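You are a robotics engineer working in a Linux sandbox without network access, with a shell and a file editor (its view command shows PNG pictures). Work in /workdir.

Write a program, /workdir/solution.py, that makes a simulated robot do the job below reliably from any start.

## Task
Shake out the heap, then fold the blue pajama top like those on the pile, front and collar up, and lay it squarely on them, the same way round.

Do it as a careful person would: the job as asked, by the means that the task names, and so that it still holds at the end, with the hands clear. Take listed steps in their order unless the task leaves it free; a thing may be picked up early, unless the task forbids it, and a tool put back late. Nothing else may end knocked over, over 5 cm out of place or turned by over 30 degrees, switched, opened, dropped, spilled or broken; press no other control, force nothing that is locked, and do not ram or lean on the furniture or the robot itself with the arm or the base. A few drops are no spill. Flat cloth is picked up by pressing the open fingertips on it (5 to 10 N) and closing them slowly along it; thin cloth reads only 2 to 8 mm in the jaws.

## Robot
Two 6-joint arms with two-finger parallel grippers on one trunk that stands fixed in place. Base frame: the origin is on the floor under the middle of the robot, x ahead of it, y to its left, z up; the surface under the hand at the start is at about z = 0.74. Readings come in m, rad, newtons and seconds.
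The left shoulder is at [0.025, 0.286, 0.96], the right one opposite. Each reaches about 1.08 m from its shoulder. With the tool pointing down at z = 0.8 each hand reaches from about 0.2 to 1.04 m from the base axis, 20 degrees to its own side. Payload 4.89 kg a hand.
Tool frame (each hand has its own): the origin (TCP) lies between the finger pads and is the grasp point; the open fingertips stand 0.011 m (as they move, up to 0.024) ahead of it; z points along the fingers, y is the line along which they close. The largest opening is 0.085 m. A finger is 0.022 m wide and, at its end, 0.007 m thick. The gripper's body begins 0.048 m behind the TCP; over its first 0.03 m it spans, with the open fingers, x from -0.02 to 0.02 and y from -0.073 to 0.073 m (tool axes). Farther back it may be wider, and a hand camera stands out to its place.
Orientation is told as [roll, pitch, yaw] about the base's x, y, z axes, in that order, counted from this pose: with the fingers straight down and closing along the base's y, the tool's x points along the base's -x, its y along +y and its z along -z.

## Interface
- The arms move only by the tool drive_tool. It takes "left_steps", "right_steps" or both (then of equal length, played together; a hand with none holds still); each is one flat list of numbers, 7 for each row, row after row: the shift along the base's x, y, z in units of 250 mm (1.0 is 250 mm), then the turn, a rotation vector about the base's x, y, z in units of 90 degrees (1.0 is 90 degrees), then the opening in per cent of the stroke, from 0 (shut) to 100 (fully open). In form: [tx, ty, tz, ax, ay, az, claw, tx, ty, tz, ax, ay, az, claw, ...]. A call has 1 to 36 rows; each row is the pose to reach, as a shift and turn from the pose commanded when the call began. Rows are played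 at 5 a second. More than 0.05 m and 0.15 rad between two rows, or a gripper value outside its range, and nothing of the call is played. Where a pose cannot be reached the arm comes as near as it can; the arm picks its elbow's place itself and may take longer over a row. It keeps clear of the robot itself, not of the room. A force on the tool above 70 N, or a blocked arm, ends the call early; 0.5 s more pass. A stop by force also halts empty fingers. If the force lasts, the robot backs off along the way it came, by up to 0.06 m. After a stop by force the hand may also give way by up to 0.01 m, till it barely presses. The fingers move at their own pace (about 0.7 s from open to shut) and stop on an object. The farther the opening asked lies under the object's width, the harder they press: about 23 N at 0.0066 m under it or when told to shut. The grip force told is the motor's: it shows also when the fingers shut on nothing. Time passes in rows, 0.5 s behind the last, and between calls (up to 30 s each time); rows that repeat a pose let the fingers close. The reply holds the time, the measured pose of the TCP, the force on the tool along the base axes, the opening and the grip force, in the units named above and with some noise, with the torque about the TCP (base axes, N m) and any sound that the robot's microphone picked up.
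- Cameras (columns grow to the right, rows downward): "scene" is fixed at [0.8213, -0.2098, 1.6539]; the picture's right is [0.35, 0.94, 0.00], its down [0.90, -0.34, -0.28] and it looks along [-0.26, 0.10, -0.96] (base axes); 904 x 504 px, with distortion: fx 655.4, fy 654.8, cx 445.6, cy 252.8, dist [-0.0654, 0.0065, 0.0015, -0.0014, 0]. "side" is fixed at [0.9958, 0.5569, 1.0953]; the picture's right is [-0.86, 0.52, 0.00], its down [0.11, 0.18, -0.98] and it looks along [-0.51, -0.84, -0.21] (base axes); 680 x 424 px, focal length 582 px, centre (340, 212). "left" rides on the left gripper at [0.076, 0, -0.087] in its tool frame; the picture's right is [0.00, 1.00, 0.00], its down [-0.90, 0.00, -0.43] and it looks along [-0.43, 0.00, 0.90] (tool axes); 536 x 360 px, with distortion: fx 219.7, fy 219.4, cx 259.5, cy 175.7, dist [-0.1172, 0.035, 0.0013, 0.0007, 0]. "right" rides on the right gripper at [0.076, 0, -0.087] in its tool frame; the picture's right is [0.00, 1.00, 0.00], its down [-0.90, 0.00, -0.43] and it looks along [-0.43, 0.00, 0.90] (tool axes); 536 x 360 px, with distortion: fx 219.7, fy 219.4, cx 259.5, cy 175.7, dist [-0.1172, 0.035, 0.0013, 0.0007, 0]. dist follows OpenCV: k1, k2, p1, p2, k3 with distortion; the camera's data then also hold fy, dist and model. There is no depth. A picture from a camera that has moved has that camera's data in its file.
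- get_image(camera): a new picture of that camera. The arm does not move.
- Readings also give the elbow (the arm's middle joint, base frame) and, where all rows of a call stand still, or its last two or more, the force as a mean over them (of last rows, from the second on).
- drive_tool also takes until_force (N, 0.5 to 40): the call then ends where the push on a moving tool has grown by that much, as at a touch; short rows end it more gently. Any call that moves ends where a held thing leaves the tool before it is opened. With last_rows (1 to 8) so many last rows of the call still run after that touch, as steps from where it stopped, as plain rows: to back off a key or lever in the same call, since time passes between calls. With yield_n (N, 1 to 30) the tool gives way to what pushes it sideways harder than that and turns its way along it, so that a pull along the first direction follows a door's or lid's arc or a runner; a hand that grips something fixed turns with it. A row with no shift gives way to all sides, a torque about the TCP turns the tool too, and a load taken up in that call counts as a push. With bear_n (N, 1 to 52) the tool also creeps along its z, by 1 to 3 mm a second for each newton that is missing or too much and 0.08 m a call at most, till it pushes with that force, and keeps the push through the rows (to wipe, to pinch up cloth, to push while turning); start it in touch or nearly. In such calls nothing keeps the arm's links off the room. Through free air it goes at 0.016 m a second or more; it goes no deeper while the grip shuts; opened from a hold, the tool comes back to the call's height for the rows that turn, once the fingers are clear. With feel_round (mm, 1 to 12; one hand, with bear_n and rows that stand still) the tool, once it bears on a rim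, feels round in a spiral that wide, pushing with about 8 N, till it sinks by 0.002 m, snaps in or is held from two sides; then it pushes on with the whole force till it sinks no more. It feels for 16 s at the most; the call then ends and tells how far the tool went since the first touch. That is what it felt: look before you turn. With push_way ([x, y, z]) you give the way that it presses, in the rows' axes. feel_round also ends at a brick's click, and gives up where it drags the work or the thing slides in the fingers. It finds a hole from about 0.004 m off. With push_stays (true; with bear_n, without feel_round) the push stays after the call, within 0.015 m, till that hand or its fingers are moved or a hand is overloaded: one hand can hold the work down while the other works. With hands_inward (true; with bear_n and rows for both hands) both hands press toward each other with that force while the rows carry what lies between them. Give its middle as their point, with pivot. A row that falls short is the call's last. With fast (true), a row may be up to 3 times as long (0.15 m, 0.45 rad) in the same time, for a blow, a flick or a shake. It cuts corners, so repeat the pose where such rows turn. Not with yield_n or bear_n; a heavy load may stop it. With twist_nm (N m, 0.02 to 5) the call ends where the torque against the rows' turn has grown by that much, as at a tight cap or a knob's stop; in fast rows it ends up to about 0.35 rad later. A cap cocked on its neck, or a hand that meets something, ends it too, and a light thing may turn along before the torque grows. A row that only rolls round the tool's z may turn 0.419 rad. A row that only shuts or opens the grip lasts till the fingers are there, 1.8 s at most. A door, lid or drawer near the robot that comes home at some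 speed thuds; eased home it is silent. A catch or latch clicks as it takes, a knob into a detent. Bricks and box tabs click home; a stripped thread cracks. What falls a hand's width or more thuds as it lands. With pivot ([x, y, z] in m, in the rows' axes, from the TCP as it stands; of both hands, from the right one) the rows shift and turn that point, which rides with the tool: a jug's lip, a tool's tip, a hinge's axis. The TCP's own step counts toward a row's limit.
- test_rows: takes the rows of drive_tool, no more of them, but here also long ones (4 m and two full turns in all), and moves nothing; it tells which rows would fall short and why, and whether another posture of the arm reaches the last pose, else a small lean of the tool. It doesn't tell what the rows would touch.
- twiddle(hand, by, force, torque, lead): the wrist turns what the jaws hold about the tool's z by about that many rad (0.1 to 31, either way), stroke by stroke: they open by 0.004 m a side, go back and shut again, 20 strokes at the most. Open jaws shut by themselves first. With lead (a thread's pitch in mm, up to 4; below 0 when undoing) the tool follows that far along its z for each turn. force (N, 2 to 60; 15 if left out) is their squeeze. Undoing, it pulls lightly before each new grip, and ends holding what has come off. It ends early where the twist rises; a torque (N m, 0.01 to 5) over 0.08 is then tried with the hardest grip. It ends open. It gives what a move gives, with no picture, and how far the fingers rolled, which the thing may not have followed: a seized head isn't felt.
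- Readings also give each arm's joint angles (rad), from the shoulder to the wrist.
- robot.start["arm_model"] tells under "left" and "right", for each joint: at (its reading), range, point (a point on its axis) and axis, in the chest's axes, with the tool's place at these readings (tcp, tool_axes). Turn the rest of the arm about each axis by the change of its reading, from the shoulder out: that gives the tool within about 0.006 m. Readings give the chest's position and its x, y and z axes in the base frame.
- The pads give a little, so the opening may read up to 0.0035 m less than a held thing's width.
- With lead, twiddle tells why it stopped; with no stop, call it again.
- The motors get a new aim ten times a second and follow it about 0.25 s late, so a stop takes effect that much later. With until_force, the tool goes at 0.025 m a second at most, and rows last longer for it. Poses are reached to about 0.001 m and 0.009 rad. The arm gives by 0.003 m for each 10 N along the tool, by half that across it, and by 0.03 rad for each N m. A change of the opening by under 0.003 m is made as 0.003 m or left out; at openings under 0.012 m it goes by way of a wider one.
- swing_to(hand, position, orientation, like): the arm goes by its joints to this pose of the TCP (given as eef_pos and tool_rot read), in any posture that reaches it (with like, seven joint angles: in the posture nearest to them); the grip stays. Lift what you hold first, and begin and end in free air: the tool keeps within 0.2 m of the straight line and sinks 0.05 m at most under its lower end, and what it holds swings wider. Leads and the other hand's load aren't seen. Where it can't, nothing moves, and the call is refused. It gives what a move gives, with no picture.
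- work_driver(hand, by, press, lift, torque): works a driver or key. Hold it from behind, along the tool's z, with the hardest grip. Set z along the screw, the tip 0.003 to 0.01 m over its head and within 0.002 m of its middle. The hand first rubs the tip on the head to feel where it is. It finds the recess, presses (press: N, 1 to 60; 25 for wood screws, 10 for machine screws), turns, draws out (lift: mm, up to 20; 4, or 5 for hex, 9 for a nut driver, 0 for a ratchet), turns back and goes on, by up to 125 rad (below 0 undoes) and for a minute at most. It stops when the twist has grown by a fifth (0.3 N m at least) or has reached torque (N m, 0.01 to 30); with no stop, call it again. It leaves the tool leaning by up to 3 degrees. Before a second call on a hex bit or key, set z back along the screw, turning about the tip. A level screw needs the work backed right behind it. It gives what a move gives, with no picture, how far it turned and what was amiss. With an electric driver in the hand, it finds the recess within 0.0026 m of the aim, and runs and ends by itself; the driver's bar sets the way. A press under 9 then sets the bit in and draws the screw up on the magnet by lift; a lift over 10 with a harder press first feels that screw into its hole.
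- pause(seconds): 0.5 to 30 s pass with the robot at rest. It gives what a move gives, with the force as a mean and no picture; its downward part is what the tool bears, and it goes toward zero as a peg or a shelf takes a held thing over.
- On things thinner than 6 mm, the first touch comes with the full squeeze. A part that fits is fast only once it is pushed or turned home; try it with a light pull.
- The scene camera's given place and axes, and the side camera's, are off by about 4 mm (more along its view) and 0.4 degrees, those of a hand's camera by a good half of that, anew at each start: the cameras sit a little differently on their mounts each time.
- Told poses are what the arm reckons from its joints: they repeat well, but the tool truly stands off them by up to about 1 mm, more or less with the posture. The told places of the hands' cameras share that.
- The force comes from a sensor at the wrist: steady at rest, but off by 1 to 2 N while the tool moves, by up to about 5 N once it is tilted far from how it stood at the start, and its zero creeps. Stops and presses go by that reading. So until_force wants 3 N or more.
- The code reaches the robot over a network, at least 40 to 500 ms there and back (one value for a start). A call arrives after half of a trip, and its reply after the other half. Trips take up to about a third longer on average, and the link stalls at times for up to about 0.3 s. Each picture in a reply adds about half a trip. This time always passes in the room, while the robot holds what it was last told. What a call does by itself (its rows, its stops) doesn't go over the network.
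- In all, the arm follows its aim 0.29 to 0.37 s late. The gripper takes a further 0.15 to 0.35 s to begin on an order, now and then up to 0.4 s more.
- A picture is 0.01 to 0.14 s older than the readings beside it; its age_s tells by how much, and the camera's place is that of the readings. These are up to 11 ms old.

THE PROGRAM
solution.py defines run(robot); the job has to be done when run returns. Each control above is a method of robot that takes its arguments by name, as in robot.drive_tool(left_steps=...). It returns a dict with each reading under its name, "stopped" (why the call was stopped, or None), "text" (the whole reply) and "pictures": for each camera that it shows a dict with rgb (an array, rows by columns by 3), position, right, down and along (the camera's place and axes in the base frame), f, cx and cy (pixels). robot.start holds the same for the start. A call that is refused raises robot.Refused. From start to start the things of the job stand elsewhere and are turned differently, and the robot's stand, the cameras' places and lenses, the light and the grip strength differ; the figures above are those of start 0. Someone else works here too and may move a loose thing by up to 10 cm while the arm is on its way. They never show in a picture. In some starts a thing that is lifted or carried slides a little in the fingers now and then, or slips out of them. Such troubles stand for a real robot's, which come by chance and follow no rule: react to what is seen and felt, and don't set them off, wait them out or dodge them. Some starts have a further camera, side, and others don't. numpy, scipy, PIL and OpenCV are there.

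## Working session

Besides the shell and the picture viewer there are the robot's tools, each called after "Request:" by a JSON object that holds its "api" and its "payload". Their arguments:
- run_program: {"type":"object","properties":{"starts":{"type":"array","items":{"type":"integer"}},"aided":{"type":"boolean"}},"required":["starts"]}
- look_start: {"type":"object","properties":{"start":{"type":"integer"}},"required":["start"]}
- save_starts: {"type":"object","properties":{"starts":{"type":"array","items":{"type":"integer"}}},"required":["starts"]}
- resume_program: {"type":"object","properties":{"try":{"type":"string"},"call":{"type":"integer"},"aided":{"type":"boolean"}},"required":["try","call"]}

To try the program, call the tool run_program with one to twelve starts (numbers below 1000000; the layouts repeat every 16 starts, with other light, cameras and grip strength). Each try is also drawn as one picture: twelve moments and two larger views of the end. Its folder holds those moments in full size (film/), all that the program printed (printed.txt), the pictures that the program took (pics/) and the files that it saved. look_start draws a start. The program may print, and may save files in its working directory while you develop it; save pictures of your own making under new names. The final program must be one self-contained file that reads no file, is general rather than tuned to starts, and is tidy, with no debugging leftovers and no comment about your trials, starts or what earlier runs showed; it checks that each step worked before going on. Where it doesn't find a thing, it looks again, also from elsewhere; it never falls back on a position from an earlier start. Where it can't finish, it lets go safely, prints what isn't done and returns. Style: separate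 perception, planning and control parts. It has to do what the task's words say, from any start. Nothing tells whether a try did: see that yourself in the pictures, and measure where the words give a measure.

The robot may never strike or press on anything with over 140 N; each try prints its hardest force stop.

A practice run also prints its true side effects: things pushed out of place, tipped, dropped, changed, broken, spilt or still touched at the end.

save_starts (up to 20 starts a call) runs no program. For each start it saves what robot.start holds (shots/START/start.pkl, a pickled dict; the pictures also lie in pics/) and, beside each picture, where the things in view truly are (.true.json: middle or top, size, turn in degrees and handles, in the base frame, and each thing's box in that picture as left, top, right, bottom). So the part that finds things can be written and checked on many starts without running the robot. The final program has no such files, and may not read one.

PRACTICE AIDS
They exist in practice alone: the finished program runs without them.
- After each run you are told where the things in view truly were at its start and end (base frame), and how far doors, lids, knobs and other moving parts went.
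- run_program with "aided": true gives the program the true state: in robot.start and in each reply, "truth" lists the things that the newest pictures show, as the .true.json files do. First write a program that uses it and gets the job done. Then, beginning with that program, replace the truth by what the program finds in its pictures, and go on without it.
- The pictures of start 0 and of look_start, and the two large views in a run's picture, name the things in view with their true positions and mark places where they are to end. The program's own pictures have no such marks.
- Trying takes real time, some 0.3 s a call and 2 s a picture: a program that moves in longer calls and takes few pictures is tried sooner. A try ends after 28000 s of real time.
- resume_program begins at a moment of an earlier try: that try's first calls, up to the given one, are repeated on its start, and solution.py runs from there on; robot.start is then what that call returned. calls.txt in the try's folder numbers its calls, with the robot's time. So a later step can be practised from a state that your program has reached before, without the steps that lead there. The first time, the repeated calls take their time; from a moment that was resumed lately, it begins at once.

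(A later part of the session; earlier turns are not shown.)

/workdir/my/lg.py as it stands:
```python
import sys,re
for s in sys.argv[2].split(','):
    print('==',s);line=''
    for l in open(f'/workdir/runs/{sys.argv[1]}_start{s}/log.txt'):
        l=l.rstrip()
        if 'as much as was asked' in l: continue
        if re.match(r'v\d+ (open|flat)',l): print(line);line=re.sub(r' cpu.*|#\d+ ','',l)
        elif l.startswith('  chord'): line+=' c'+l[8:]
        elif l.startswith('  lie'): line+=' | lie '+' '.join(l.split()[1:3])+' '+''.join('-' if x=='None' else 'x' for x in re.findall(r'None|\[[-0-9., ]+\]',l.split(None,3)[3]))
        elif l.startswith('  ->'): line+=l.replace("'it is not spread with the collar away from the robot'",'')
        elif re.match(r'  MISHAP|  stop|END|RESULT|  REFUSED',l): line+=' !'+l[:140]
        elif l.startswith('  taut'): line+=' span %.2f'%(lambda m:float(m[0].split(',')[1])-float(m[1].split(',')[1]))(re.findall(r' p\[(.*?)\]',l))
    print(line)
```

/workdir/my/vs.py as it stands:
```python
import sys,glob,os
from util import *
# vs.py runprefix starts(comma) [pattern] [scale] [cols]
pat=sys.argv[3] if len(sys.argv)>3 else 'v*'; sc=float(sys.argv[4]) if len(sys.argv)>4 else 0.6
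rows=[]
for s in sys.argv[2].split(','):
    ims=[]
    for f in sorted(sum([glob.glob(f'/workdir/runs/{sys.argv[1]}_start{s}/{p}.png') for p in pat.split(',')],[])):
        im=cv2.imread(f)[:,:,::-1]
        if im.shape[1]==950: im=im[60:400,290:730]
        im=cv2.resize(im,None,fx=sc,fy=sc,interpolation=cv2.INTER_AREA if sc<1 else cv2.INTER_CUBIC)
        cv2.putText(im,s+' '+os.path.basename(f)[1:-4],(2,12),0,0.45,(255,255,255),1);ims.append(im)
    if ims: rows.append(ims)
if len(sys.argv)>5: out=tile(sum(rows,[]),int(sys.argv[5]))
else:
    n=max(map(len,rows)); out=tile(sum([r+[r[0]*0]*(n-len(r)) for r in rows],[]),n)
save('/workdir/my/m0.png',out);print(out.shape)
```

Request:
{"api": "run_program", "payload": {"starts": [16,17,18,19,20,22,24,26,27,28,29,31], "aided": true}}

```text
start 16: the program ran to its end; ended at 259 s after 99 calls; force stops 0; side effects: none; picture: runs/009_start16/film.png
truly, at the start (base frame, m): blue pajama top middle [0.736, -0.118, 0.772], its own corners (two of the hem, then the upper outer ends) [[0.676, -0.141, 0.741], [0.747, -0.114, 0.741], [0.851, -0.151, 0.741], [0.727, -0.201, 0.741]], the middle of its top edge [0.832, -0.187, 0.743], 18% lying open; folded pink pajama top middle [0.748, -0.624, 0.771], turned -77.0 degrees; folded green pajama top middle [0.75, -0.625, 0.75], turned -80.0 degrees
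truly, at the end (base frame, m): blue pajama top middle [0.747, -0.621, 0.795], its own corners (two of the hem, then the upper outer ends) [[0.858, -0.498, 0.782], [0.856, -0.685, 0.8], [0.805, -0.639, 0.792], [0.793, -0.583, 0.788]], the middle of its top edge [0.863, -0.6, 0.784], 29% lying open; folded pink pajama top middle [0.754, -0.615, 0.771], turned -80.0 degrees; folded green pajama top middle [0.757, -0.611, 0.75], turned -82.0 degrees
The top lies folded on the pile.

start 17: the program ran to its end; ended at 211 s after 81 calls; force stops 0; side effects: none; picture: runs/009_start17/film.png
truly, at the start (base frame, m): blue pajama top middle [0.737, -0.114, 0.772], its own corners (two of the hem, then the upper outer ends) [[0.674, -0.126, 0.741], [0.748, -0.113, 0.741], [0.843, -0.169, 0.741], [0.711, -0.194, 0.741]], the middle of its top edge [0.818, -0.201, 0.743], 18% lying open; folded pink pajama top middle [0.737, -0.596, 0.771], turned -72.0 degrees
truly, at the end (base frame, m): blue pajama top middle [0.727, -0.588, 0.793], its own corners (two of the hem, then the upper outer ends) [[0.835, -0.499, 0.792], [0.858, -0.653, 0.787], [0.792, -0.558, 0.796], [0.783, -0.57, 0.789]], the middle of its top edge [0.84, -0.538, 0.784], 29% lying open; folded pink pajama top middle [0.729, -0.588, 0.771], turned -77.0 degrees; folded green pajama top middle [0.736, -0.584, 0.75], turned -78.0 degrees
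The top lies folded on the pile.

start 18: the program ran to its end; ended at 219 s after 89 calls; force stops 0; side effects: none; picture: runs/009_start18/film.png
truly, at the start (base frame, m): blue pajama top middle [0.738, -0.111, 0.772], its own corners (two of the hem, then the upper outer ends) [[0.674, -0.112, 0.741], [0.749, -0.112, 0.741], [0.834, -0.183, 0.741], [0.7, -0.186, 0.741]], the middle of its top edge [0.803, -0.21, 0.743], 18% lying open; folded pink pajama top middle [0.762, -0.584, 0.771], turned -118.0 degrees; folded green pajama top middle [0.756, -0.586, 0.75], turned -120.0 degrees
truly, at the end (base frame, m): blue pajama top middle [0.749, -0.571, 0.794], its own corners (two of the hem, then the upper outer ends) [[0.907, -0.574, 0.786], [0.775, -0.725, 0.764], [0.801, -0.578, 0.791], [0.769, -0.606, 0.786]], the middle of its top edge [0.859, -0.617, 0.784], 29% lying open; folded pink pajama top middle [0.757, -0.574, 0.771], turned -120.0 degrees; folded green pajama top middle [0.76, -0.574, 0.75], turned -121.0 degrees
The top lies folded on the pile.

start 19: the program ran to its end; ended at 421 s after 150 calls; force stops 0; side effects: none; picture: runs/009_start19/film.png
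truly, at the start (base frame, m): blue pajama top middle [0.74, -0.108, 0.772], its own corners (two of the hem, then the upper outer ends) [[0.677, -0.097, 0.741], [0.751, -0.11, 0.741], [0.821, -0.197, 0.741], [0.688, -0.174, 0.741]], the middle of its top edge [0.786, -0.218, 0.743], 18% lying open; folded pink pajama top middle [0.846, -0.528, 0.771], turned -79.0 degrees; folded green pajama top middle [0.849, -0.529, 0.75], turned -82.0 degrees
truly, at the end (base frame, m): blue pajama top middle [0.817, -0.524, 0.794], its own corners (two of the hem, then the upper outer ends) [[0.937, -0.473, 0.784], [0.942, -0.617, 0.791], [0.864, -0.485, 0.795], [0.872, -0.566, 0.786]], the middle of its top edge [0.933, -0.502, 0.784], 28% lying open; folded pink pajama top middle [0.828, -0.522, 0.771], turned -83.0 degrees
Folding was cut short: the chest is creased
The top lies folded on the pile.

start 20: the program ran to its end; ended at 211 s after 86 calls; force stops 0; side effects: none; picture: runs/009_start20/film.png
truly, at the start (base frame, m): blue pajama top middle [0.808, 0.111, 0.772], its own corners (two of the hem, then the upper outer ends) [[0.846, 0.059, 0.741], [0.801, 0.12, 0.741], [0.81, 0.231, 0.741], [0.891, 0.123, 0.741]], the middle of its top edge [0.85, 0.222, 0.743], 18% lying open; folded pink pajama top middle [0.787, -0.29, 0.771], turned -81.0 degrees; folded green pajama top middle [0.79, -0.292, 0.75], turned -84.0 degrees
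truly, at the end (base frame, m): blue pajama top middle [0.762, -0.285, 0.795], its own corners (two of the hem, then the upper outer ends) [[0.886, -0.228, 0.784], [0.87, -0.39, 0.797], [0.817, -0.326, 0.789], [0.813, -0.306, 0.786]], the middle of its top edge [0.881, -0.267, 0.785], 27% lying open; folded pink pajama top middle [0.773, -0.283, 0.771], turned -86.0 degrees; folded green pajama top middle [0.781, -0.281, 0.75], turned -87.0 degrees
The top lies folded on the pile.

start 22: the program ran to its end; ended at 218 s after 81 calls; force stops 0; side effects: none; picture: runs/009_start22/film.png
truly, at the start (base frame, m): blue pajama top middle [0.788, -0.279, 0.772], its own corners (two of the hem, then the upper outer ends) [[0.751, -0.331, 0.741], [0.795, -0.27, 0.741], [0.902, -0.242, 0.741], [0.826, -0.353, 0.741]], the middle of its top edge [0.907, -0.283, 0.743], 18% lying open; folded pink pajama top middle [0.798, -0.608, 0.771], turned -84.0 degrees; folded green pajama top middle [0.8, -0.612, 0.75], turned -86.0 degrees
truly, at the end (base frame, m): blue pajama top middle [0.795, -0.6, 0.795], its own corners (two of the hem, then the upper outer ends) [[0.921, -0.516, 0.789], [0.9, -0.68, 0.786], [0.851, -0.626, 0.79], [0.831, -0.584, 0.787]], the middle of its top edge [0.91, -0.587, 0.783], 27% lying open; folded pink pajama top middle [0.803, -0.601, 0.771], turned -87.0 degrees; folded green pajama top middle [0.812, -0.601, 0.75], turned -88.0 degrees
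Not done: the collar is not in the middle

start 24: the program ran to its end; ended at 272 s after 105 calls; force stops 0; side effects: none; picture: runs/009_start24/film.png
truly, at the start (base frame, m): blue pajama top middle [0.801, 0.035, 0.77], its own corners (two of the hem, then the upper outer ends) [[0.777, 0.112, 0.742], [0.771, 0.029, 0.745], [0.722, -0.001, 0.741], [0.847, 0.13, 0.741]], the middle of its top edge [0.833, -0.061, 0.749], 17% lying open; folded pink pajama top middle [0.894, -0.389, 0.771], turned -79.0 degrees; folded green pajama top middle [0.896, -0.391, 0.75], turned -82.0 degrees
truly, at the end (base frame, m): blue pajama top middle [0.87, -0.385, 0.794], its own corners (two of the hem, then the upper outer ends) [[0.964, -0.317, 0.798], [0.989, -0.497, 0.782], [0.898, -0.349, 0.794], [0.92, -0.38, 0.786]], the middle of its top edge [0.995, -0.357, 0.783], 29% lying open; folded pink pajama top middle [0.882, -0.387, 0.771], turned -82.0 degrees
The top lies folded on the pile.

start 26: the program ran to its end; ended at 254 s after 88 calls; force stops 0; side effects: none; picture: runs/009_start26/film.png
truly, at the start (base frame, m): blue pajama top middle [0.748, -0.119, 0.77], its own corners (two of the hem, then the upper outer ends) [[0.678, -0.08, 0.742], [0.731, -0.144, 0.745], [0.716, -0.199, 0.741], [0.716, -0.019, 0.741]], the middle of its top edge [0.838, -0.166, 0.749], 18% lying open; folded pink pajama top middle [0.786, -0.621, 0.771], turned -88.0 degrees; folded green pajama top middle [0.784, -0.629, 0.75], turned -91.0 degrees
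truly, at the end (base frame, m): blue pajama top middle [0.781, -0.621, 0.797], its own corners (two of the hem, then the upper outer ends) [[0.908, -0.57, 0.783], [0.896, -0.738, 0.78], [0.825, -0.612, 0.797], [0.833, -0.654, 0.786]], the middle of its top edge [0.896, -0.605, 0.786], 27% lying open; folded pink pajama top middle [0.787, -0.617, 0.771], turned -90.0 degrees
The top lies folded on the pile.

start 27: the program ran to its end; ended at 202 s after 81 calls; force stops 0; side effects: none; picture: runs/009_start27/film.png
truly, at the start (base frame, m): blue pajama top middle [0.756, -0.139, 0.772], its own corners (two of the hem, then the upper outer ends) [[0.791, -0.193, 0.741], [0.751, -0.13, 0.741], [0.767, -0.02, 0.741], [0.84, -0.132, 0.741]], the middle of its top edge [0.806, -0.031, 0.743], 18% lying open; folded pink pajama top middle [0.789, -0.543, 0.771], turned -97.0 degrees; folded green pajama top middle [0.786, -0.557, 0.75], turned -99.0 degrees
truly, at the end (base frame, m): blue pajama top middle [0.779, -0.532, 0.796], its own corners (two of the hem, then the upper outer ends) [[0.912, -0.461, 0.78], [0.849, -0.609, 0.793], [0.827, -0.562, 0.787], [0.83, -0.544, 0.793]], the middle of its top edge [0.901, -0.543, 0.784], 28% lying open; folded pink pajama top middle [0.79, -0.537, 0.771], turned -100.0 degrees; folded green pajama top middle [0.793, -0.548, 0.75], turned -101.0 degrees
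The top lies folded on the pile.

start 28: the program ran to its end; ended at 385 s after 146 calls; force stops 0; side effects: none; picture: runs/009_start28/film.png
truly, at the start (base frame, m): blue pajama top middle [0.751, -0.139, 0.772], its own corners (two of the hem, then the upper outer ends) [[0.77, -0.2, 0.741], [0.748, -0.128, 0.741], [0.794, -0.026, 0.741], [0.834, -0.155, 0.741]], the middle of its top edge [0.828, -0.048, 0.743], 18% lying open; folded pink pajama top middle [0.732, -0.518, 0.771], turned -112.0 degrees; folded green pajama top middle [0.727, -0.522, 0.75], turned -114.0 degrees
truly, at the end (base frame, m): blue pajama top middle [0.723, -0.503, 0.795], its own corners (two of the hem, then the upper outer ends) [[0.861, -0.49, 0.787], [0.794, -0.617, 0.785], [0.769, -0.541, 0.791], [0.763, -0.528, 0.789]], the middle of its top edge [0.832, -0.547, 0.784], 28% lying open; folded pink pajama top middle [0.727, -0.508, 0.771], turned -115.0 degrees; folded green pajama top middle [0.731, -0.509, 0.75], turned -116.0 degrees
Folding was cut short: the top came out of shape
The top lies folded on the pile.

start 29: the program ran to its end; ended at 287 s after 94 calls; force stops 0; side effects: none; picture: runs/009_start29/film.png
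truly, at the start (base frame, m): blue pajama top middle [0.76, -0.125, 0.77], its own corners (two of the hem, then the upper outer ends) [[0.799, -0.195, 0.742], [0.788, -0.113, 0.745], [0.83, -0.074, 0.741], [0.734, -0.226, 0.741]], the middle of its top edge [0.709, -0.037, 0.749], 18% lying open; folded pink pajama top middle [0.704, -0.471, 0.771], turned -92.0 degrees; folded green pajama top middle [0.701, -0.481, 0.75], turned -94.0 degrees
truly, at the end (base frame, m): blue pajama top middle [0.688, -0.466, 0.796], its own corners (two of the hem, then the upper outer ends) [[0.818, -0.402, 0.785], [0.804, -0.536, 0.794], [0.718, -0.475, 0.786], [0.739, -0.437, 0.786]], the middle of its top edge [0.802, -0.467, 0.786], 27% lying open; folded pink pajama top middle [0.696, -0.467, 0.771], turned -93.0 degrees; folded green pajama top middle [0.696, -0.471, 0.75], turned -95.0 degrees
The top lies folded on the pile.

start 31: the program ran to its end; ended at 224 s after 81 calls; force stops 0; side effects: none; picture: runs/009_start31/film.png
truly, at the start (base frame, m): blue pajama top middle [0.737, -0.114, 0.772], its own corners (two of the hem, then the upper outer ends) [[0.674, -0.125, 0.741], [0.748, -0.112, 0.741], [0.843, -0.169, 0.741], [0.711, -0.194, 0.741]], the middle of its top edge [0.818, -0.201, 0.743], 18% lying open; folded pink pajama top middle [0.705, -0.463, 0.771], turned -83.0 degrees; folded green pajama top middle [0.707, -0.467, 0.75], turned -86.0 degrees
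truly, at the end (base frame, m): blue pajama top middle [0.695, -0.457, 0.794], its own corners (two of the hem, then the upper outer ends) [[0.81, -0.387, 0.79], [0.806, -0.581, 0.759], [0.753, -0.456, 0.787], [0.738, -0.452, 0.787]], the middle of its top edge [0.819, -0.437, 0.783], 30% lying open; folded pink pajama top middle [0.701, -0.455, 0.771], turned -85.0 degrees; folded green pajama top middle [0.704, -0.454, 0.75], turned -87.0 degrees
The top lies folded on the pile.
```

```bash
cd /workdir/my; python3 lg.py 009 16,17,18,19,20,22,24,26,27,28,29,31 | cut -c1-200; for s in 16 17 18 19 20 22 24 26 27 28 29 31; do echo "== $s"; grep -A2 'packet beyond' ../runs/009_start$s/log.txt; done; python3 vs.py 009 16,17,18,19,20,22,24,26,27,28,29,31 'v*laid*' 1.2 4
```

```text
== 16

v03 open t=11  -> hang [] c0.424 c0.455 span 0.48 | lie 0.876 False xxxx
v06 open t=56  -> ('side', True) [] span 0.36 | lie 0.798 False xx-x
v07 open t=75  -> ('hem', True) [] span 0.22 | lie 0.814 True --xx
v08 open t=91  -> ('tips', True) [] span 0.48 | lie 0.887 False xx--
v09 open t=111  -> ('side', True) [] span 0.38 | lie 0.88 True -xxx
v10 open t=131  -> ('sleeves', False) [] span 0.52 | lie 0.935 True xxxx
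v11 open t=150  -> ('hem', True) [] span 0.32
v12 flat t=167 !RESULT [] !END [] 258.9
== 17

v03 open t=13  -> hang [] c0.438 c0.468 span 0.52 | lie 0.886 True -xxx
v06 open t=57  -> ('sleeves', False) [] span 0.52 | lie 0.915 True xxxx
v07 open t=77  -> ('hem', True) [] span 0.31
v08 flat t=95 !RESULT [] !END [] 210.5
== 18

v03 open t=13  -> hang [] c0.44 c0.435 c0.498 span 0.57 | lie 0.906 True --xx
v07 open t=67  -> ('side', False) [] span 0.37 | lie 0.919 True xxxx
v08 open t=88  -> ('hem', True) [] span 0.27
v09 flat t=108 !RESULT [] !END [] 219.1
== 19

v03 open t=15  -> hang [] c0.456 c0.521 span 0.57 | lie 0.912 False xxxx
v06 open t=59  -> ('tips', True) [] span 0.40 | lie 0.874 False -xxx
v07 open t=79  -> ('tips', True) [] span 0.52 | lie 0.929 False xxxx
v08 open t=99  -> ('sleeves', False) [] span 0.52 | lie 0.917 False xxxx
v09 open t=119  -> ('side', False) [] span 0.38 | lie 0.905 True xx-x
v10 open t=140  -> ('hem', True) [] span 0.26
v11 flat t=159 !  MISHAP the chest is creased
v14 open t=200  -> hang ['it is not open enough', 'a side is tucked in', 'its chest is creased'] c0.458 c0.482 span 0.54 | lie 0.939 False xxxx
v17 open t=244  -> ('sleeves', False) [] span 0.52 | lie 0.893 False xxxx
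v18 open t=263  -> ('side', False) [] span 0.37 | lie 0.915 True xxxx
v19 open t=285  -> ('hem', True) [] span 0.30
v20 flat t=305 !RESULT [] !END [] 421.3
== 20

v03 open t=11  -> hang [] c0.461 c0.486 span 0.55 | lie 0.881 False xxx-
v07 open t=68  -> ('side', True) [] span 0.39 | lie 0.889 True x-xx
v08 open t=88  -> ('hem', True) [] span 0.30
v09 flat t=105 !RESULT [] !END [] 210.9
== 22

v03 open t=16  -> hang [] c0.387 c0.517 span 0.57 | lie 0.895 True -xxx
v06 open t=61  -> ('sleeves', False) [] span 0.52 | lie 0.917 True xxxx
v07 open t=82  -> ('hem', True) [] span 0.32
v08 flat t=99 !RESULT ['the collar is not in the middle'] !END ['the collar is not in the middle'] 217.6
== 24

v03 open t=13  -> hang [] c0.409 c0.514 span 0.57 | lie 0.905 True --xx
v07 open t=67  -> ('side', False) [] span 0.37 | lie 0.876 True xxxx
v08 open t=88  -> ('sleeves', False) [] span 0.49 | lie 0.941 False xxxx
v09 open t=109  -> ('side', False) [] span 0.39 | lie 0.911 True xxxx
v10 open t=131  -> ('hem', True) [] span 0.30
v11 flat t=150 !RESULT [] !END [] 272.0
== 26

v03 open t=16  -> hang [] c0.425 c0.504 span 0.57 | lie 0.87 True xxxx
v06 open t=62  -> ('tips', True) [] span 0.40 | lie 0.936 False xx-x
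v07 open t=85  -> ('side', True) [] span 0.38 | lie 0.906 True xxxx
v08 open t=106  -> ('hem', True) [] span 0.29
v09 flat t=126 !RESULT [] !END [] 253.3
== 27

v03 open t=13  -> hang [] c0.387 c0.492 span 0.57 | lie 0.939 True -xxx
v06 open t=57  -> ('sleeves', False) [] span 0.52 | lie 0.939 True xxxx
v07 open t=77  -> ('hem', True) [] span 0.31
v08 flat t=94 !RESULT [] !END [] 202.3
== 28

v03 open t=12  -> hang [] c0.381 c0.442 c0.481 span 0.54 | lie 0.799 True xxxx
v07 open t=65  -> ('side', True) [] span 0.40 | lie 0.812 True xxxx
v08 open t=84  -> ('sleeves', False) [] span 0.49 | lie 0.932 False xxxx
v09 open t=103  -> ('side', False) [] span 0.37 | lie 0.945 False xx-x
v10 open t=122  -> ('hem', True) [] span 0.29 | lie 1.0 True xxxx
v11 open t=139  -> ('sleeves', False) ['it is not open enough', 'it is rucked up'] span 0.40
v12 flat t=158 !  MISHAP the top came out of shape
v15 open t=199  -> hang ['it is not open enough', 'a side is tucked in'] c0.457 c0.502 span 0.57 | lie 0.916 True -xxx
v18 open t=242  -> ('sleeves', False) [] span 0.35 | lie 0.914 True x-xx
v19 open t=259  -> ('hem', True) ['it is rucked up', 'a side is tucked in', 'it is askew'] span 0.31
v20 flat t=276 !RESULT [] !END [] 385.4
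== 29

v03 open t=16  -> hang [] c0.431 c0.455 span 0.51 | lie 0.604 False xxx-
v06 open t=63  -> hang [] c0.495 span 0.52 | lie 0.648 False -xx-
v08 open t=96  -> hang [] c0.465 c0.512 span 0.57 | lie 0.942 True xxx-
v11 open t=144  -> ('sleeves', False) [] span 0.52 | lie 0.923 True xxxx
v12 open t=166  -> ('hem', True) [] span 0.31
v13 flat t=184 !RESULT [] !END [] 286.9
== 31

v03 open t=12  -> hang [] c0.429 c0.426 c0.515 span 0.57 | lie 0.896 False -xxx
v07 open t=69  -> ('side', True) [] span 0.37 | lie 0.864 False xx--
v08 open t=90  -> ('side', False) [] span 0.38 | lie 0.942 True xxxx
v09 open t=111  -> ('hem', True) [] span 0.29
v10 flat t=131 !RESULT [] !END [] 224.2
== 16
  packet beyond [-0.005, 0.002, 0.005, -0.001] sticks [0.007, 0.001, 0.006, 0.004] collar [0.117, -0.0, 0.035, 0.252] motif 29.68 fill 0.906 
   R [-84, -87, -90, -91, -94, -95, -98, -99, -100, -101, -101, -104, -105, -108, -109, -108, -109] 
   L [89, 91, 90, 89, 92, 95, 96, 99, 102, 105, 106, 107, 110, 113, 117, 118, 115]
== 17
  packet beyond [0.002, -0.001, 0.006, 0.002] sticks [0.011, 0.001, 0.006, 0.008] collar [0.127, 0.024, 0.047, 0.139] motif 30.68 fill 0.94 
   R [-91, -90, -94, -94, -93, -95, -95, -98, -100, -102, -102, -105, -107, -111, -115, -114, -110] 
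   L [95, 95, 95, 95, 96, 98, 98, 101, 103, 105, 106, 108, 110, 113, 113, 115, 116]
== 18
  packet beyond [-0.008, 0.002, -0.002, 0.007] sticks [0.014, 0.001, 0.005, 0.004] collar [0.12, 0.02, 0.07, 0.289] motif 31.4 fill 0.933 
   R [-89, -90, -93, -95, -98, -100, -103, -105, -108, -111, -111, -114, -116, -117, -117, -116, -98] 
   L [98, 99, 97, 96, 96, 97, 98, 100, 101, 103, 102, 104, 105, 106, 108, 109, 111]
== 19
  packet beyond [-0.008, 0.001, -0.001, 0.003] sticks [0.009, 0.002, 0.005, 0.005] collar [0.116, 0.008, 0.05, 0.209] motif 30.0 fill 0.918 
   R [-89, -87, -90, -93, -93, -94, -94, -95, -97, -100, -105, -109, -112, -112, -115, -111, -110] 
   L [92, 94, 91, 91, 92, 94, 95, 96, 98, 99, 103, 104, 106, 109, 110, 110, 107]
== 20
  packet beyond [-0.008, -0.0, -0.001, 0.003] sticks [0.007, 0.001, 0.002, 0.012] collar [0.116, 0.008, 0.048, 0.128] motif 29.84 fill 0.914 
   R [-93, -92, -92, -91, -92, -93, -95, -100, -105, -105, -108, -111, -113, -120, -123, -122, -108] 
   L [92, 96, 95, 96, 96, 97, 98, 99, 101, 102, 103, 105, 106, 107, 109, 108, 107]
== 22
  packet beyond [-0.005, -0.001, 0.005, -0.008] sticks [0.012, 0.002, 0.005, 0.004] collar [0.115, 0.04, 0.128, 0.382] motif 30.2 fill 0.923 
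   R [-86, -85, -86, -86, -85, -87, -88, -91, -95, -96, -97, -101, -102, -103, -99, -102, -91] 
   L [93, 91, 94, 95, 97, 98, 100, 103, 106, 106, 109, 110, 111, 113, 114, 114, 115]
== 24
  packet beyond [-0.006, 0.003, 0.003, 0.006] sticks [0.007, 0.001, 0.006, 0.008] collar [0.12, 0.02, 0.019, 0.19] motif 31.72 fill 0.924 
   R [-92, -93, -92, -93, -96, -99, -103, -104, -105, -108, -109, -112, -115, -118, -121, -120, -89] 
   L [96, 95, 98, 99, 99, 101, 101, 104, 105, 106, 107, 108, 109, 112, 115, 116, 111]
== 26
  packet beyond [-0.005, 0.001, 0.002, 0.003] sticks [0.008, 0.001, 0.009, 0.004] collar [0.12, 0.02, -0.001, 0.288] motif 32.52 fill 0.899 
   R [-85, -84, -88, -89, -88, -88, -91, -94, -100, -101, -105, -106, -109, -111, -110, -111, -113] 
   L [83, 86, 89, 93, 94, 97, 97, 98, 99, 101, 104, 107, 107, 110, 112, 115, 118]
== 27
  packet beyond [-0.007, 0.006, 0.012, -0.008] sticks [0.005, 0.001, 0.004, 0.002] collar [0.115, 0.016, -0.063, 0.217] motif 31.24 fill 0.927 
   R [-96, -97, -98, -97, -96, -96, -95, -98, -99, -100, -99, -100, -99, -100, -99, -95, -92] 
   L [99, 99, 100, 99, 100, 103, 104, 107, 109, 110, 113, 118, 121, 122, 123, 122, 119]
== 28
  packet beyond [-0.004, -0.0, 0.005, -0.005] sticks [0.004, 0.002, 0.002, 0.005] collar [0.119, 0.012, -0.012, 0.233] motif 31.36 fill 0.933 
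   R [-90, -93, -95, -96, -95, -94, -95, -96, -97, -98, -101, -102, -105, -106, -107, -106, -102] 
   L [94, 93, 96, 99, 100, 101, 104, 106, 108, 110, 111, 112, 113, 112, 113, 112, 109]
== 29
  packet beyond [-0.008, -0.003, 0.006, -0.001] sticks [0.007, 0.001, 0.009, 0.003] collar [0.115, 0.008, 0.017, 0.431] motif 30.4 fill 0.921 
   R [-92, -89, -92, -91, -94, -96, -97, -100, -101, -104, -105, -106, -106, -107, -108, -107, -98] 
   L [88, 93, 92, 91, 94, 97, 100, 103, 103, 106, 109, 110, 111, 114, 118, 121, 118]
== 31
  packet beyond [0.004, -0.001, -0.001, 0.006] sticks [0.011, 0.001, 0.003, 0.009] collar [0.129, 0.012, 0.049, 0.344] motif 33.4 fill 0.942 
   R [-93, -96, -97, -101, -104, -105, -104, -107, -110, -113, -114, -113, -116, -121, -122, -101, -99] 
   L [99, 98, 97, 99, 100, 101, 102, 105, 106, 107, 106, 107, 106, 107, 108, 109, 109]
(1224, 2016, 3)
```

View /workdir/my/m0.png

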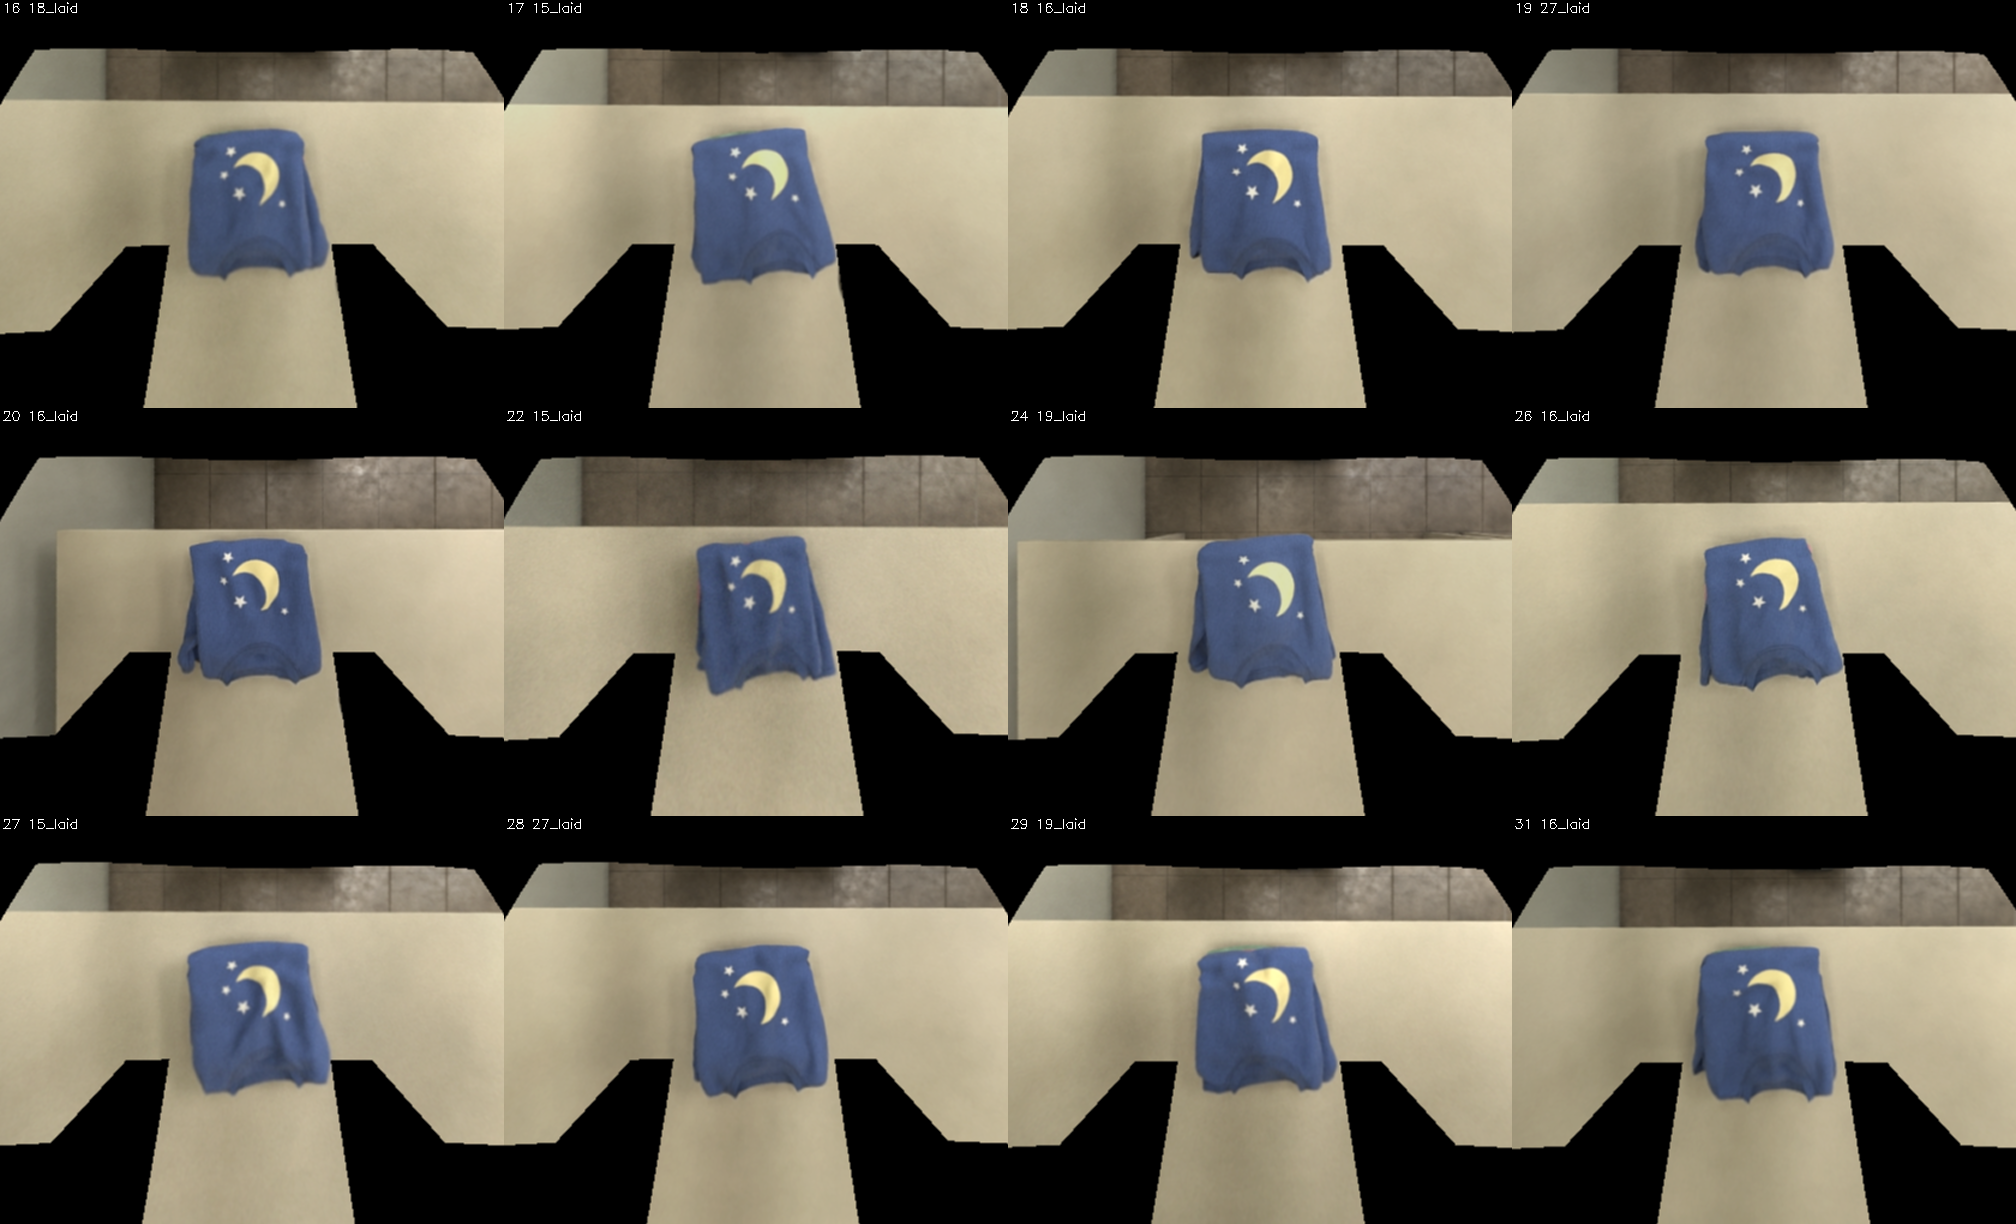

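```bash
cd /workdir; wc -l new/*.py; cat new/a_head.py; cat new/b_see.py
```

```text
   83 new/a_head.py
  245 new/b_see.py
  169 new/c_measure.py
  410 new/d_plan.py
  464 new/e_control.py
 1371 total
"""Shakes out the blue pajama top, folds it like those on the pile and lays it on them.

The top is opened by hanging it from its corners until it lies front up with the hem toward the
robot. Its sides are folded under, and it is lifted at its middle, which halves it. It only stays
square when both hands lay it down, so the pile is slid within reach of both for that moment and
then slid back to where it stood.
"""
from collections import namedtuple

import cv2
import numpy as np
from scipy.optimize import minimize
from scipy.spatial.transform import Rotation

HANDS = ("left", "right")
SIDE = {"left": 1, "right": -1}
OTHER = {"left": "right", "right": "left"}
TABLE_Z = 0.74
OPEN = 0.085
# Seconds after which no further attempt is begun, and what one attempt takes.
TIME_ALLOWED = 1200
TIME_FOR_A_FOLD = 250
TIME_ALLOWED = 330  #D
NOT_FOLDED = "the top is not shaken out, folded and laid on the pile"

cv2.setNumThreads(1)
import time  #D
LOGF = open('log.txt', 'a')  #D
def log(*a):  #D
    print(*[np.round(x, 3).tolist() if isinstance(x, (np.ndarray, float, np.floating)) else x for x in a], file=LOGF, flush=True)  #D


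def unit(v):
    return np.asarray(v, float) / max(np.linalg.norm(v), 1e-9)


def angle_of(v):
    return np.arctan2(v[1], v[0])


def direction(angle):
    return np.array([np.cos(angle), np.sin(angle)])


def left_of(v):
    return np.array([-v[1], v[0]])


def turning(angle):
    return np.column_stack([direction(angle), left_of(direction(angle))])


def wrap(angle):
    return (angle + np.pi) % (2 * np.pi) - np.pi


def distance(p, q):
    return float(np.linalg.norm(np.subtract(p, q)))


class Frame:
    """A place and heading on the table: along runs toward the collar, across to the left of that."""

    def __init__(self, origin, heading):
        self.origin, self.heading = np.array(origin, float), float(heading)
        self.along = direction(heading)
        self.across = left_of(self.along)

    def point(self, along, across=0.0):
        return self.origin + along * self.along + across * self.across

    def local(self, points):
        return ((np.asarray(points) - self.origin) @ turning(self.heading)).T


class Mishap(Exception):
    """A step did not work, and may be tried again."""


class Unfinished(Exception):
    """The job cannot be finished."""


# ======================================================================================
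# Perception
# ======================================================================================

GRID_ORIGIN = np.array([0.36, -0.95])
GRID_STEP = 0.002
GRID_X, GRID_Y = np.meshgrid(
    np.arange(GRID_ORIGIN[0], 1.26, GRID_STEP, dtype=np.float32),
    np.arange(GRID_ORIGIN[1], 0.65, GRID_STEP, dtype=np.float32),
    indexing="ij",
)
TABLE_COLOUR = np.array([200.0, 188.0, 158.0])
# The rounded, shaded edges of a folded top make it look this much smaller on each side.
EDGE_ROUNDING = 0.006


def points_of(mask):
    return np.argwhere(mask) * GRID_STEP + GRID_ORIGIN


def cell_of(point):
    return np.round((np.asarray(point) - GRID_ORIGIN) / GRID_STEP).astype(int)


def shrunk(mask, metres):
    size = 2 * round(metres / GRID_STEP) + 1
    return cv2.erode(mask.astype(np.uint8), np.ones((size, size), np.uint8)) > 0


def grown(mask, metres):
    return ~shrunk(~mask, metres)


def largest_patch(mask):
    """The largest connected part of a mask, with its holes filled."""
    mask = cv2.morphologyEx(mask.astype(np.uint8), cv2.MORPH_OPEN, np.ones((3, 3), np.uint8))
    contours = cv2.findContours(mask, cv2.RETR_EXTERNAL, cv2.CHAIN_APPROX_SIMPLE)[0]
    patch = np.zeros_like(mask)
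    if contours:
        cv2.drawContours(patch, [max(contours, key=cv2.contourArea)], -1, 1, -1)
    return patch > 0


def rectify(picture, z):
    """A hand camera's picture laid on the plane at height z, and how finely it shows each cell."""
    rays = np.dstack([GRID_X, GRID_Y, np.full_like(GRID_X, z)]) - np.float32(picture["position"])
    rays = cv2.transform(rays, np.float32([picture["right"], picture["down"], picture["along"]]))
    depth = np.maximum(rays[..., 2], 1e-3)
    x, y = rays[..., 0] / depth, rays[..., 1] / depth
    r2 = np.minimum(x * x + y * y, 9)
    k1, k2, p1, p2, k3 = map(float, picture.get("dist", np.zeros(5)))
    scale = 1 + r2 * (k1 + r2 * (k2 + r2 * k3))
    x, y = (x * scale + 2 * p1 * x * y + p2 * (r2 + 2 * x * x),
            y * scale + 2 * p2 * x * y + p1 * (r2 + 2 * y * y))
    u = np.float32(picture["f"] * x + picture["cx"])
    v = np.float32(picture.get("fy", picture["f"]) * y + picture["cy"])
    rows, columns = picture["rgb"].shape[:2]
    inside = (r2 < 3) & (u > 1) & (v > 1) & (u < columns - 2) & (v < rows - 2)
    x = np.abs(x)
    fingers = (y > 0.58) | ((y > 0.12) & (x > 0.32) & ((y > 0.35) | (x < 0.39 + 0.75 * y)))
    fineness = (inside & ~fingers) * (depth * np.sqrt(1 + r2)) ** -1.5
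    return cv2.remap(picture["rgb"], u, v, cv2.INTER_LINEAR), fineness


class TopView:
    """The table from straight above, put together from hand-camera pictures."""

    def __init__(self, pictures, z):
        self.pictures = pictures
        self.image = np.zeros(GRID_X.shape + (3,), np.float32)
        best = np.zeros(GRID_X.shape)
        middle = (np.abs(GRID_X - 0.85) < 0.25) & (np.abs(GRID_Y + 0.12) < 0.48)
        for picture in pictures:
            image, fineness = rectify(picture, z)
            sample = image[(fineness > 0) & middle][::9].astype(float)
            if len(sample) > 100:
                table = np.median(sample[sample[:, 1] >= np.percentile(sample[:, 1], 60)], axis=0)
                finer = fineness > best
                self.image[finer] = image[finer] * TABLE_COLOUR / np.maximum(table, 1)
                best = np.maximum(best, fineness)
        self.seen = best > 0
        r, g, b = np.moveaxis(self.image + 3, 2, 0)
        blue = (b - r - np.maximum(0, 2 * g - r - b)) / (b + r)
        pink = np.minimum((r + b - 2 * g) / (r + b + 2 * g), (r - g) / (r + g))
        blue = cv2.GaussianBlur(blue, (0, 0), 0.8) > 0.10
        moon = (cv2.GaussianBlur((g - b) / (g + b), (0, 0), 0.8) > 0.13) & (g > 175) & grown(blue, 0.03)
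        self.cloth = largest_patch(blue | grown(moon, 0.008))
        self.pink = cv2.GaussianBlur(pink, (0, 0), 1) > 0.05
        self.motif = shrunk(self.cloth, 0.006) & (r > 150)
        self.points = points_of(self.cloth)
        self.area = len(self.points) * GRID_STEP**2
        self.motif_area = self.motif.sum() * GRID_STEP**2
        self.motif_centre = points_of(self.motif).mean(0) if self.motif_area > 0.0002 else None


def find_table_edge(view):
    """The x of the table's near edge: the first step in brightness from the top toward the robot."""
    row, column = cell_of(view.points.mean(0))
    steps = []
    for picture in view.pictures:
        image, fineness = rectify(picture, TABLE_Z)
        level = np.log(cv2.GaussianBlur(image.astype(np.float32), (0, 0), 1.2).sum(-1) + 20)
        level[~shrunk((fineness > 0) & ~view.cloth, 0.01)] = np.nan
        steps.append((np.roll(level, -2, 0) - np.roll(level, 2, 0))[:, column - 150:column + 150])
    profile = [abs(np.nanmedian(s)) if np.isfinite(s).sum() > 20 else 0 for s in np.hstack(steps)]
    for i in range(row - 30, 0, -1):
        if profile[i] > 0.07 and profile[i] >= profile[i - 1]:
            return GRID_ORIGIN[0] + i * GRID_STEP
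    return None


Corner = namedtuple("Corner", "point inward bluntness")


def outline_corners(mask, radius=0.024):
    """Every point of the outline, with the share of a disc round it that is cloth."""
    contours = cv2.findContours(mask.astype(np.uint8), cv2.RETR_EXTERNAL, cv2.CHAIN_APPROX_NONE)[0]
    cells = max(contours, key=len)[:, 0, ::-1]
    k = round(radius / GRID_STEP)
    disc = np.argwhere(np.hypot(*np.mgrid[-k:k + 1, -k:k + 1]) <= k)
    filled = np.pad(mask, k)[cells[:, None, 0] + disc[:, 0], cells[:, None, 1] + disc[:, 1]]
    return [Corner(cell * GRID_STEP + GRID_ORIGIN, unit(f @ (disc - k)), f.mean())
            for cell, f in zip(cells, filled)]


def sharp_tips(corners):
    tips = []
    for corner in sorted(corners, key=lambda c: c.bluntness):
        if corner.bluntness < 0.45 and all(distance(corner.point, t.point) > 0.05 for t in tips):
            tips.append(corner)
    return tips


def corner_near(corners, point, within):
    near = [c for c in corners if c.bluntness < 0.42 and distance(c.point, point) < within]
    return min(near, key=lambda c: c.bluntness + 2 * distance(c.point, point), default=None)


# The top lying flat, as (along, across) from its middle: hem corner, armpit, cuff, sleeve tip,
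# shoulder and collar of one half; then the other half, so that it runs counterclockwise.
HALF_OUTLINE = np.array([[-0.23, -0.167], [0.025, -0.171], [0.013, -0.208], [0.098, -0.263],
                         [0.188, -0.150], [0.222, -0.070], [0.235, -0.057], [0.216, -0.025]])
OUTLINE = np.vstack([HALF_OUTLINE, HALF_OUTLINE[::-1] * [1, -1]])
# Hem corner, sleeve tip, sleeve tip, hem corner, and last the motif on the chest.
LANDMARKS = np.vstack([OUTLINE[[0, 3, 12, 15]], [0.085, 0.0]])

Lie = namedtuple("Lie", "match corners front_up")


class ShapeFitter:
    """Explains an outline as the top with one straight fold, and so names its corners."""

    CELL, SIZE, TURNS = 0.004, 180, np.arange(72) * np.pi / 36

    def __init__(self):
        self.folds = np.array([(way, offset) for offset in np.arange(0.01, 0.27, 0.02)
                               for way in np.arange(0, 2 * np.pi, np.pi / 24)])
        shapes = [self.folded(*fold) for fold in self.folds]
        centres, radii = zip(*(self.radii(self.drawn(parts)) for parts, _, _ in shapes))
        self.centres, self.profiles = np.array(centres), np.float32(radii)
        self.motifs = np.array([marks[4] for _, marks, _ in shapes]) - self.centres

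    @staticmethod
    def folded(way, offset):
        """The body and the flap, the landmarks, and how far each of these lay beyond the fold."""
        normal = direction(way)
        parts = []
        for side in (1, -1):
            beyond = side * (OUTLINE @ normal - offset)
            part = []
            for i, point in enumerate(OUTLINE):
                if beyond[i - 1] * beyond[i] < 0:
                    part.append(point + (OUTLINE[i - 1] - point) * beyond[i] / (beyond[i] - beyond[i - 1]))
                if beyond[i] <= 0:
                    part.append(point)
            parts.append(np.reshape(part, (-1, 2)))
        parts[1] = parts[1] - 2 * np.outer(parts[1] @ normal - offset, normal)
        beyond = LANDMARKS @ normal - offset
        return parts, LANDMARKS - 2 * np.outer(np.maximum(beyond, 0), normal), beyond

    def drawn(self, parts):
        image = np.zeros((self.SIZE, self.SIZE), np.uint8)
        for part in parts:
            if len(part) > 2:
                cv2.fillPoly(image, [np.int32((part / self.CELL + self.SIZE / 2)[:, ::-1] * 16)], 1, shift=4)
        return image

    def radii(self, image):
        """The shape's centre, and how much of each ray from there is covered."""
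        moments = cv2.moments(image, True)
        centre = np.array([moments["m01"], moments["m10"]]) / moments["m00"]
        rays = np.arange(self.SIZE // 2)[:, None, None] * direction(self.TURNS).T
        cells = np.clip(np.round(rays + centre).astype(int), 0, self.SIZE - 1)
        return (centre - self.SIZE / 2) * self.CELL, image[cells[..., 0], cells[..., 1]].sum(0) * self.CELL

    def placed(self, x):
        parts, marks, beyond = self.folded(x[0], x[1])
        turn = turning(x[2]).T
        return [part @ turn + x[3:] for part in parts], marks @ turn + x[3:], beyond

    def fit(self, view):
        centre = view.points.mean(0)
        motif = None if view.motif_centre is None else view.motif_centre - centre
        span = (np.arange(self.SIZE) - self.SIZE / 2) * self.CELL
        u, v = np.meshgrid(*((span + c) / GRID_STEP for c in (centre - GRID_ORIGIN)[::-1]))
        seen = cv2.remap(view.cloth.astype(np.uint8), np.float32(u), np.float32(v), cv2.INTER_NEAREST)
        weight = np.minimum(6, sum(cv2.distanceTransform(m, cv2.DIST_L2, 3) for m in (seen, 1 - seen)))

        def cost(x):
            parts, marks, _ = self.placed(x)
            miss = 0 if motif is None else max(0, distance(marks[4], motif) - 0.03)
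            return float(weight[self.drawn(parts) != seen].sum()) + 30000 * miss

        profile = np.float32(self.radii(seen)[1])
        errors = np.column_stack([np.abs(self.profiles - np.roll(profile, -k)).mean(1) for k in range(72)])
        if motif is not None:
            for k, turn in enumerate(self.TURNS):
                errors[:, k] += 0.1 * np.linalg.norm(self.motifs @ turning(turn).T - motif, axis=1)
        results, tried = [], []
        for index in np.argsort(errors, axis=None)[:600]:
            i, k = divmod(index, 72)
            x = np.r_[self.folds[i], self.TURNS[k], -turning(self.TURNS[k]) @ self.centres[i]]
            marks = self.placed(x)[1][:4]
            if all(min(np.abs(marks - t).max(), np.abs(marks[::-1] - t).max()) > 0.09 for t in tried):
                tried.append(marks)
                simplex = x + np.vstack([np.zeros(5), np.diag([0.1, 0.015, 0.08, 0.01, 0.01])])
                results.append(minimize(cost, x, method="Nelder-Mead",
                                        options={"initial_simplex": simplex, "maxfev": 120}))
                if len(results) == 8:
                    break
        parts, marks, beyond = self.placed(min(results, key=lambda r: r.fun).x)
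        model = self.drawn(parts)
        outline = outline_corners(view.cloth)
        corners = []
        for mark, d in zip(marks[:4], beyond):
            other = np.float32(parts[0 if d > 0 else 1])
            hidden = (abs(d) > 0.06 and len(other) > 2
                      and cv2.pointPolygonTest(other, tuple(map(float, mark)), True) > 0.015)
            corners.append(None if hidden else corner_near(outline, mark + centre, 0.07)
                           or corner_near(outline, mark + centre, 0.1))
        front_up = (motif is not None) == (beyond[4] < 0.03)
        view.polys = [p + centre for p in parts if len(p) > 2]  #D
        return Lie((model & seen).sum() / (model | seen).sum(), corners, front_up)
```

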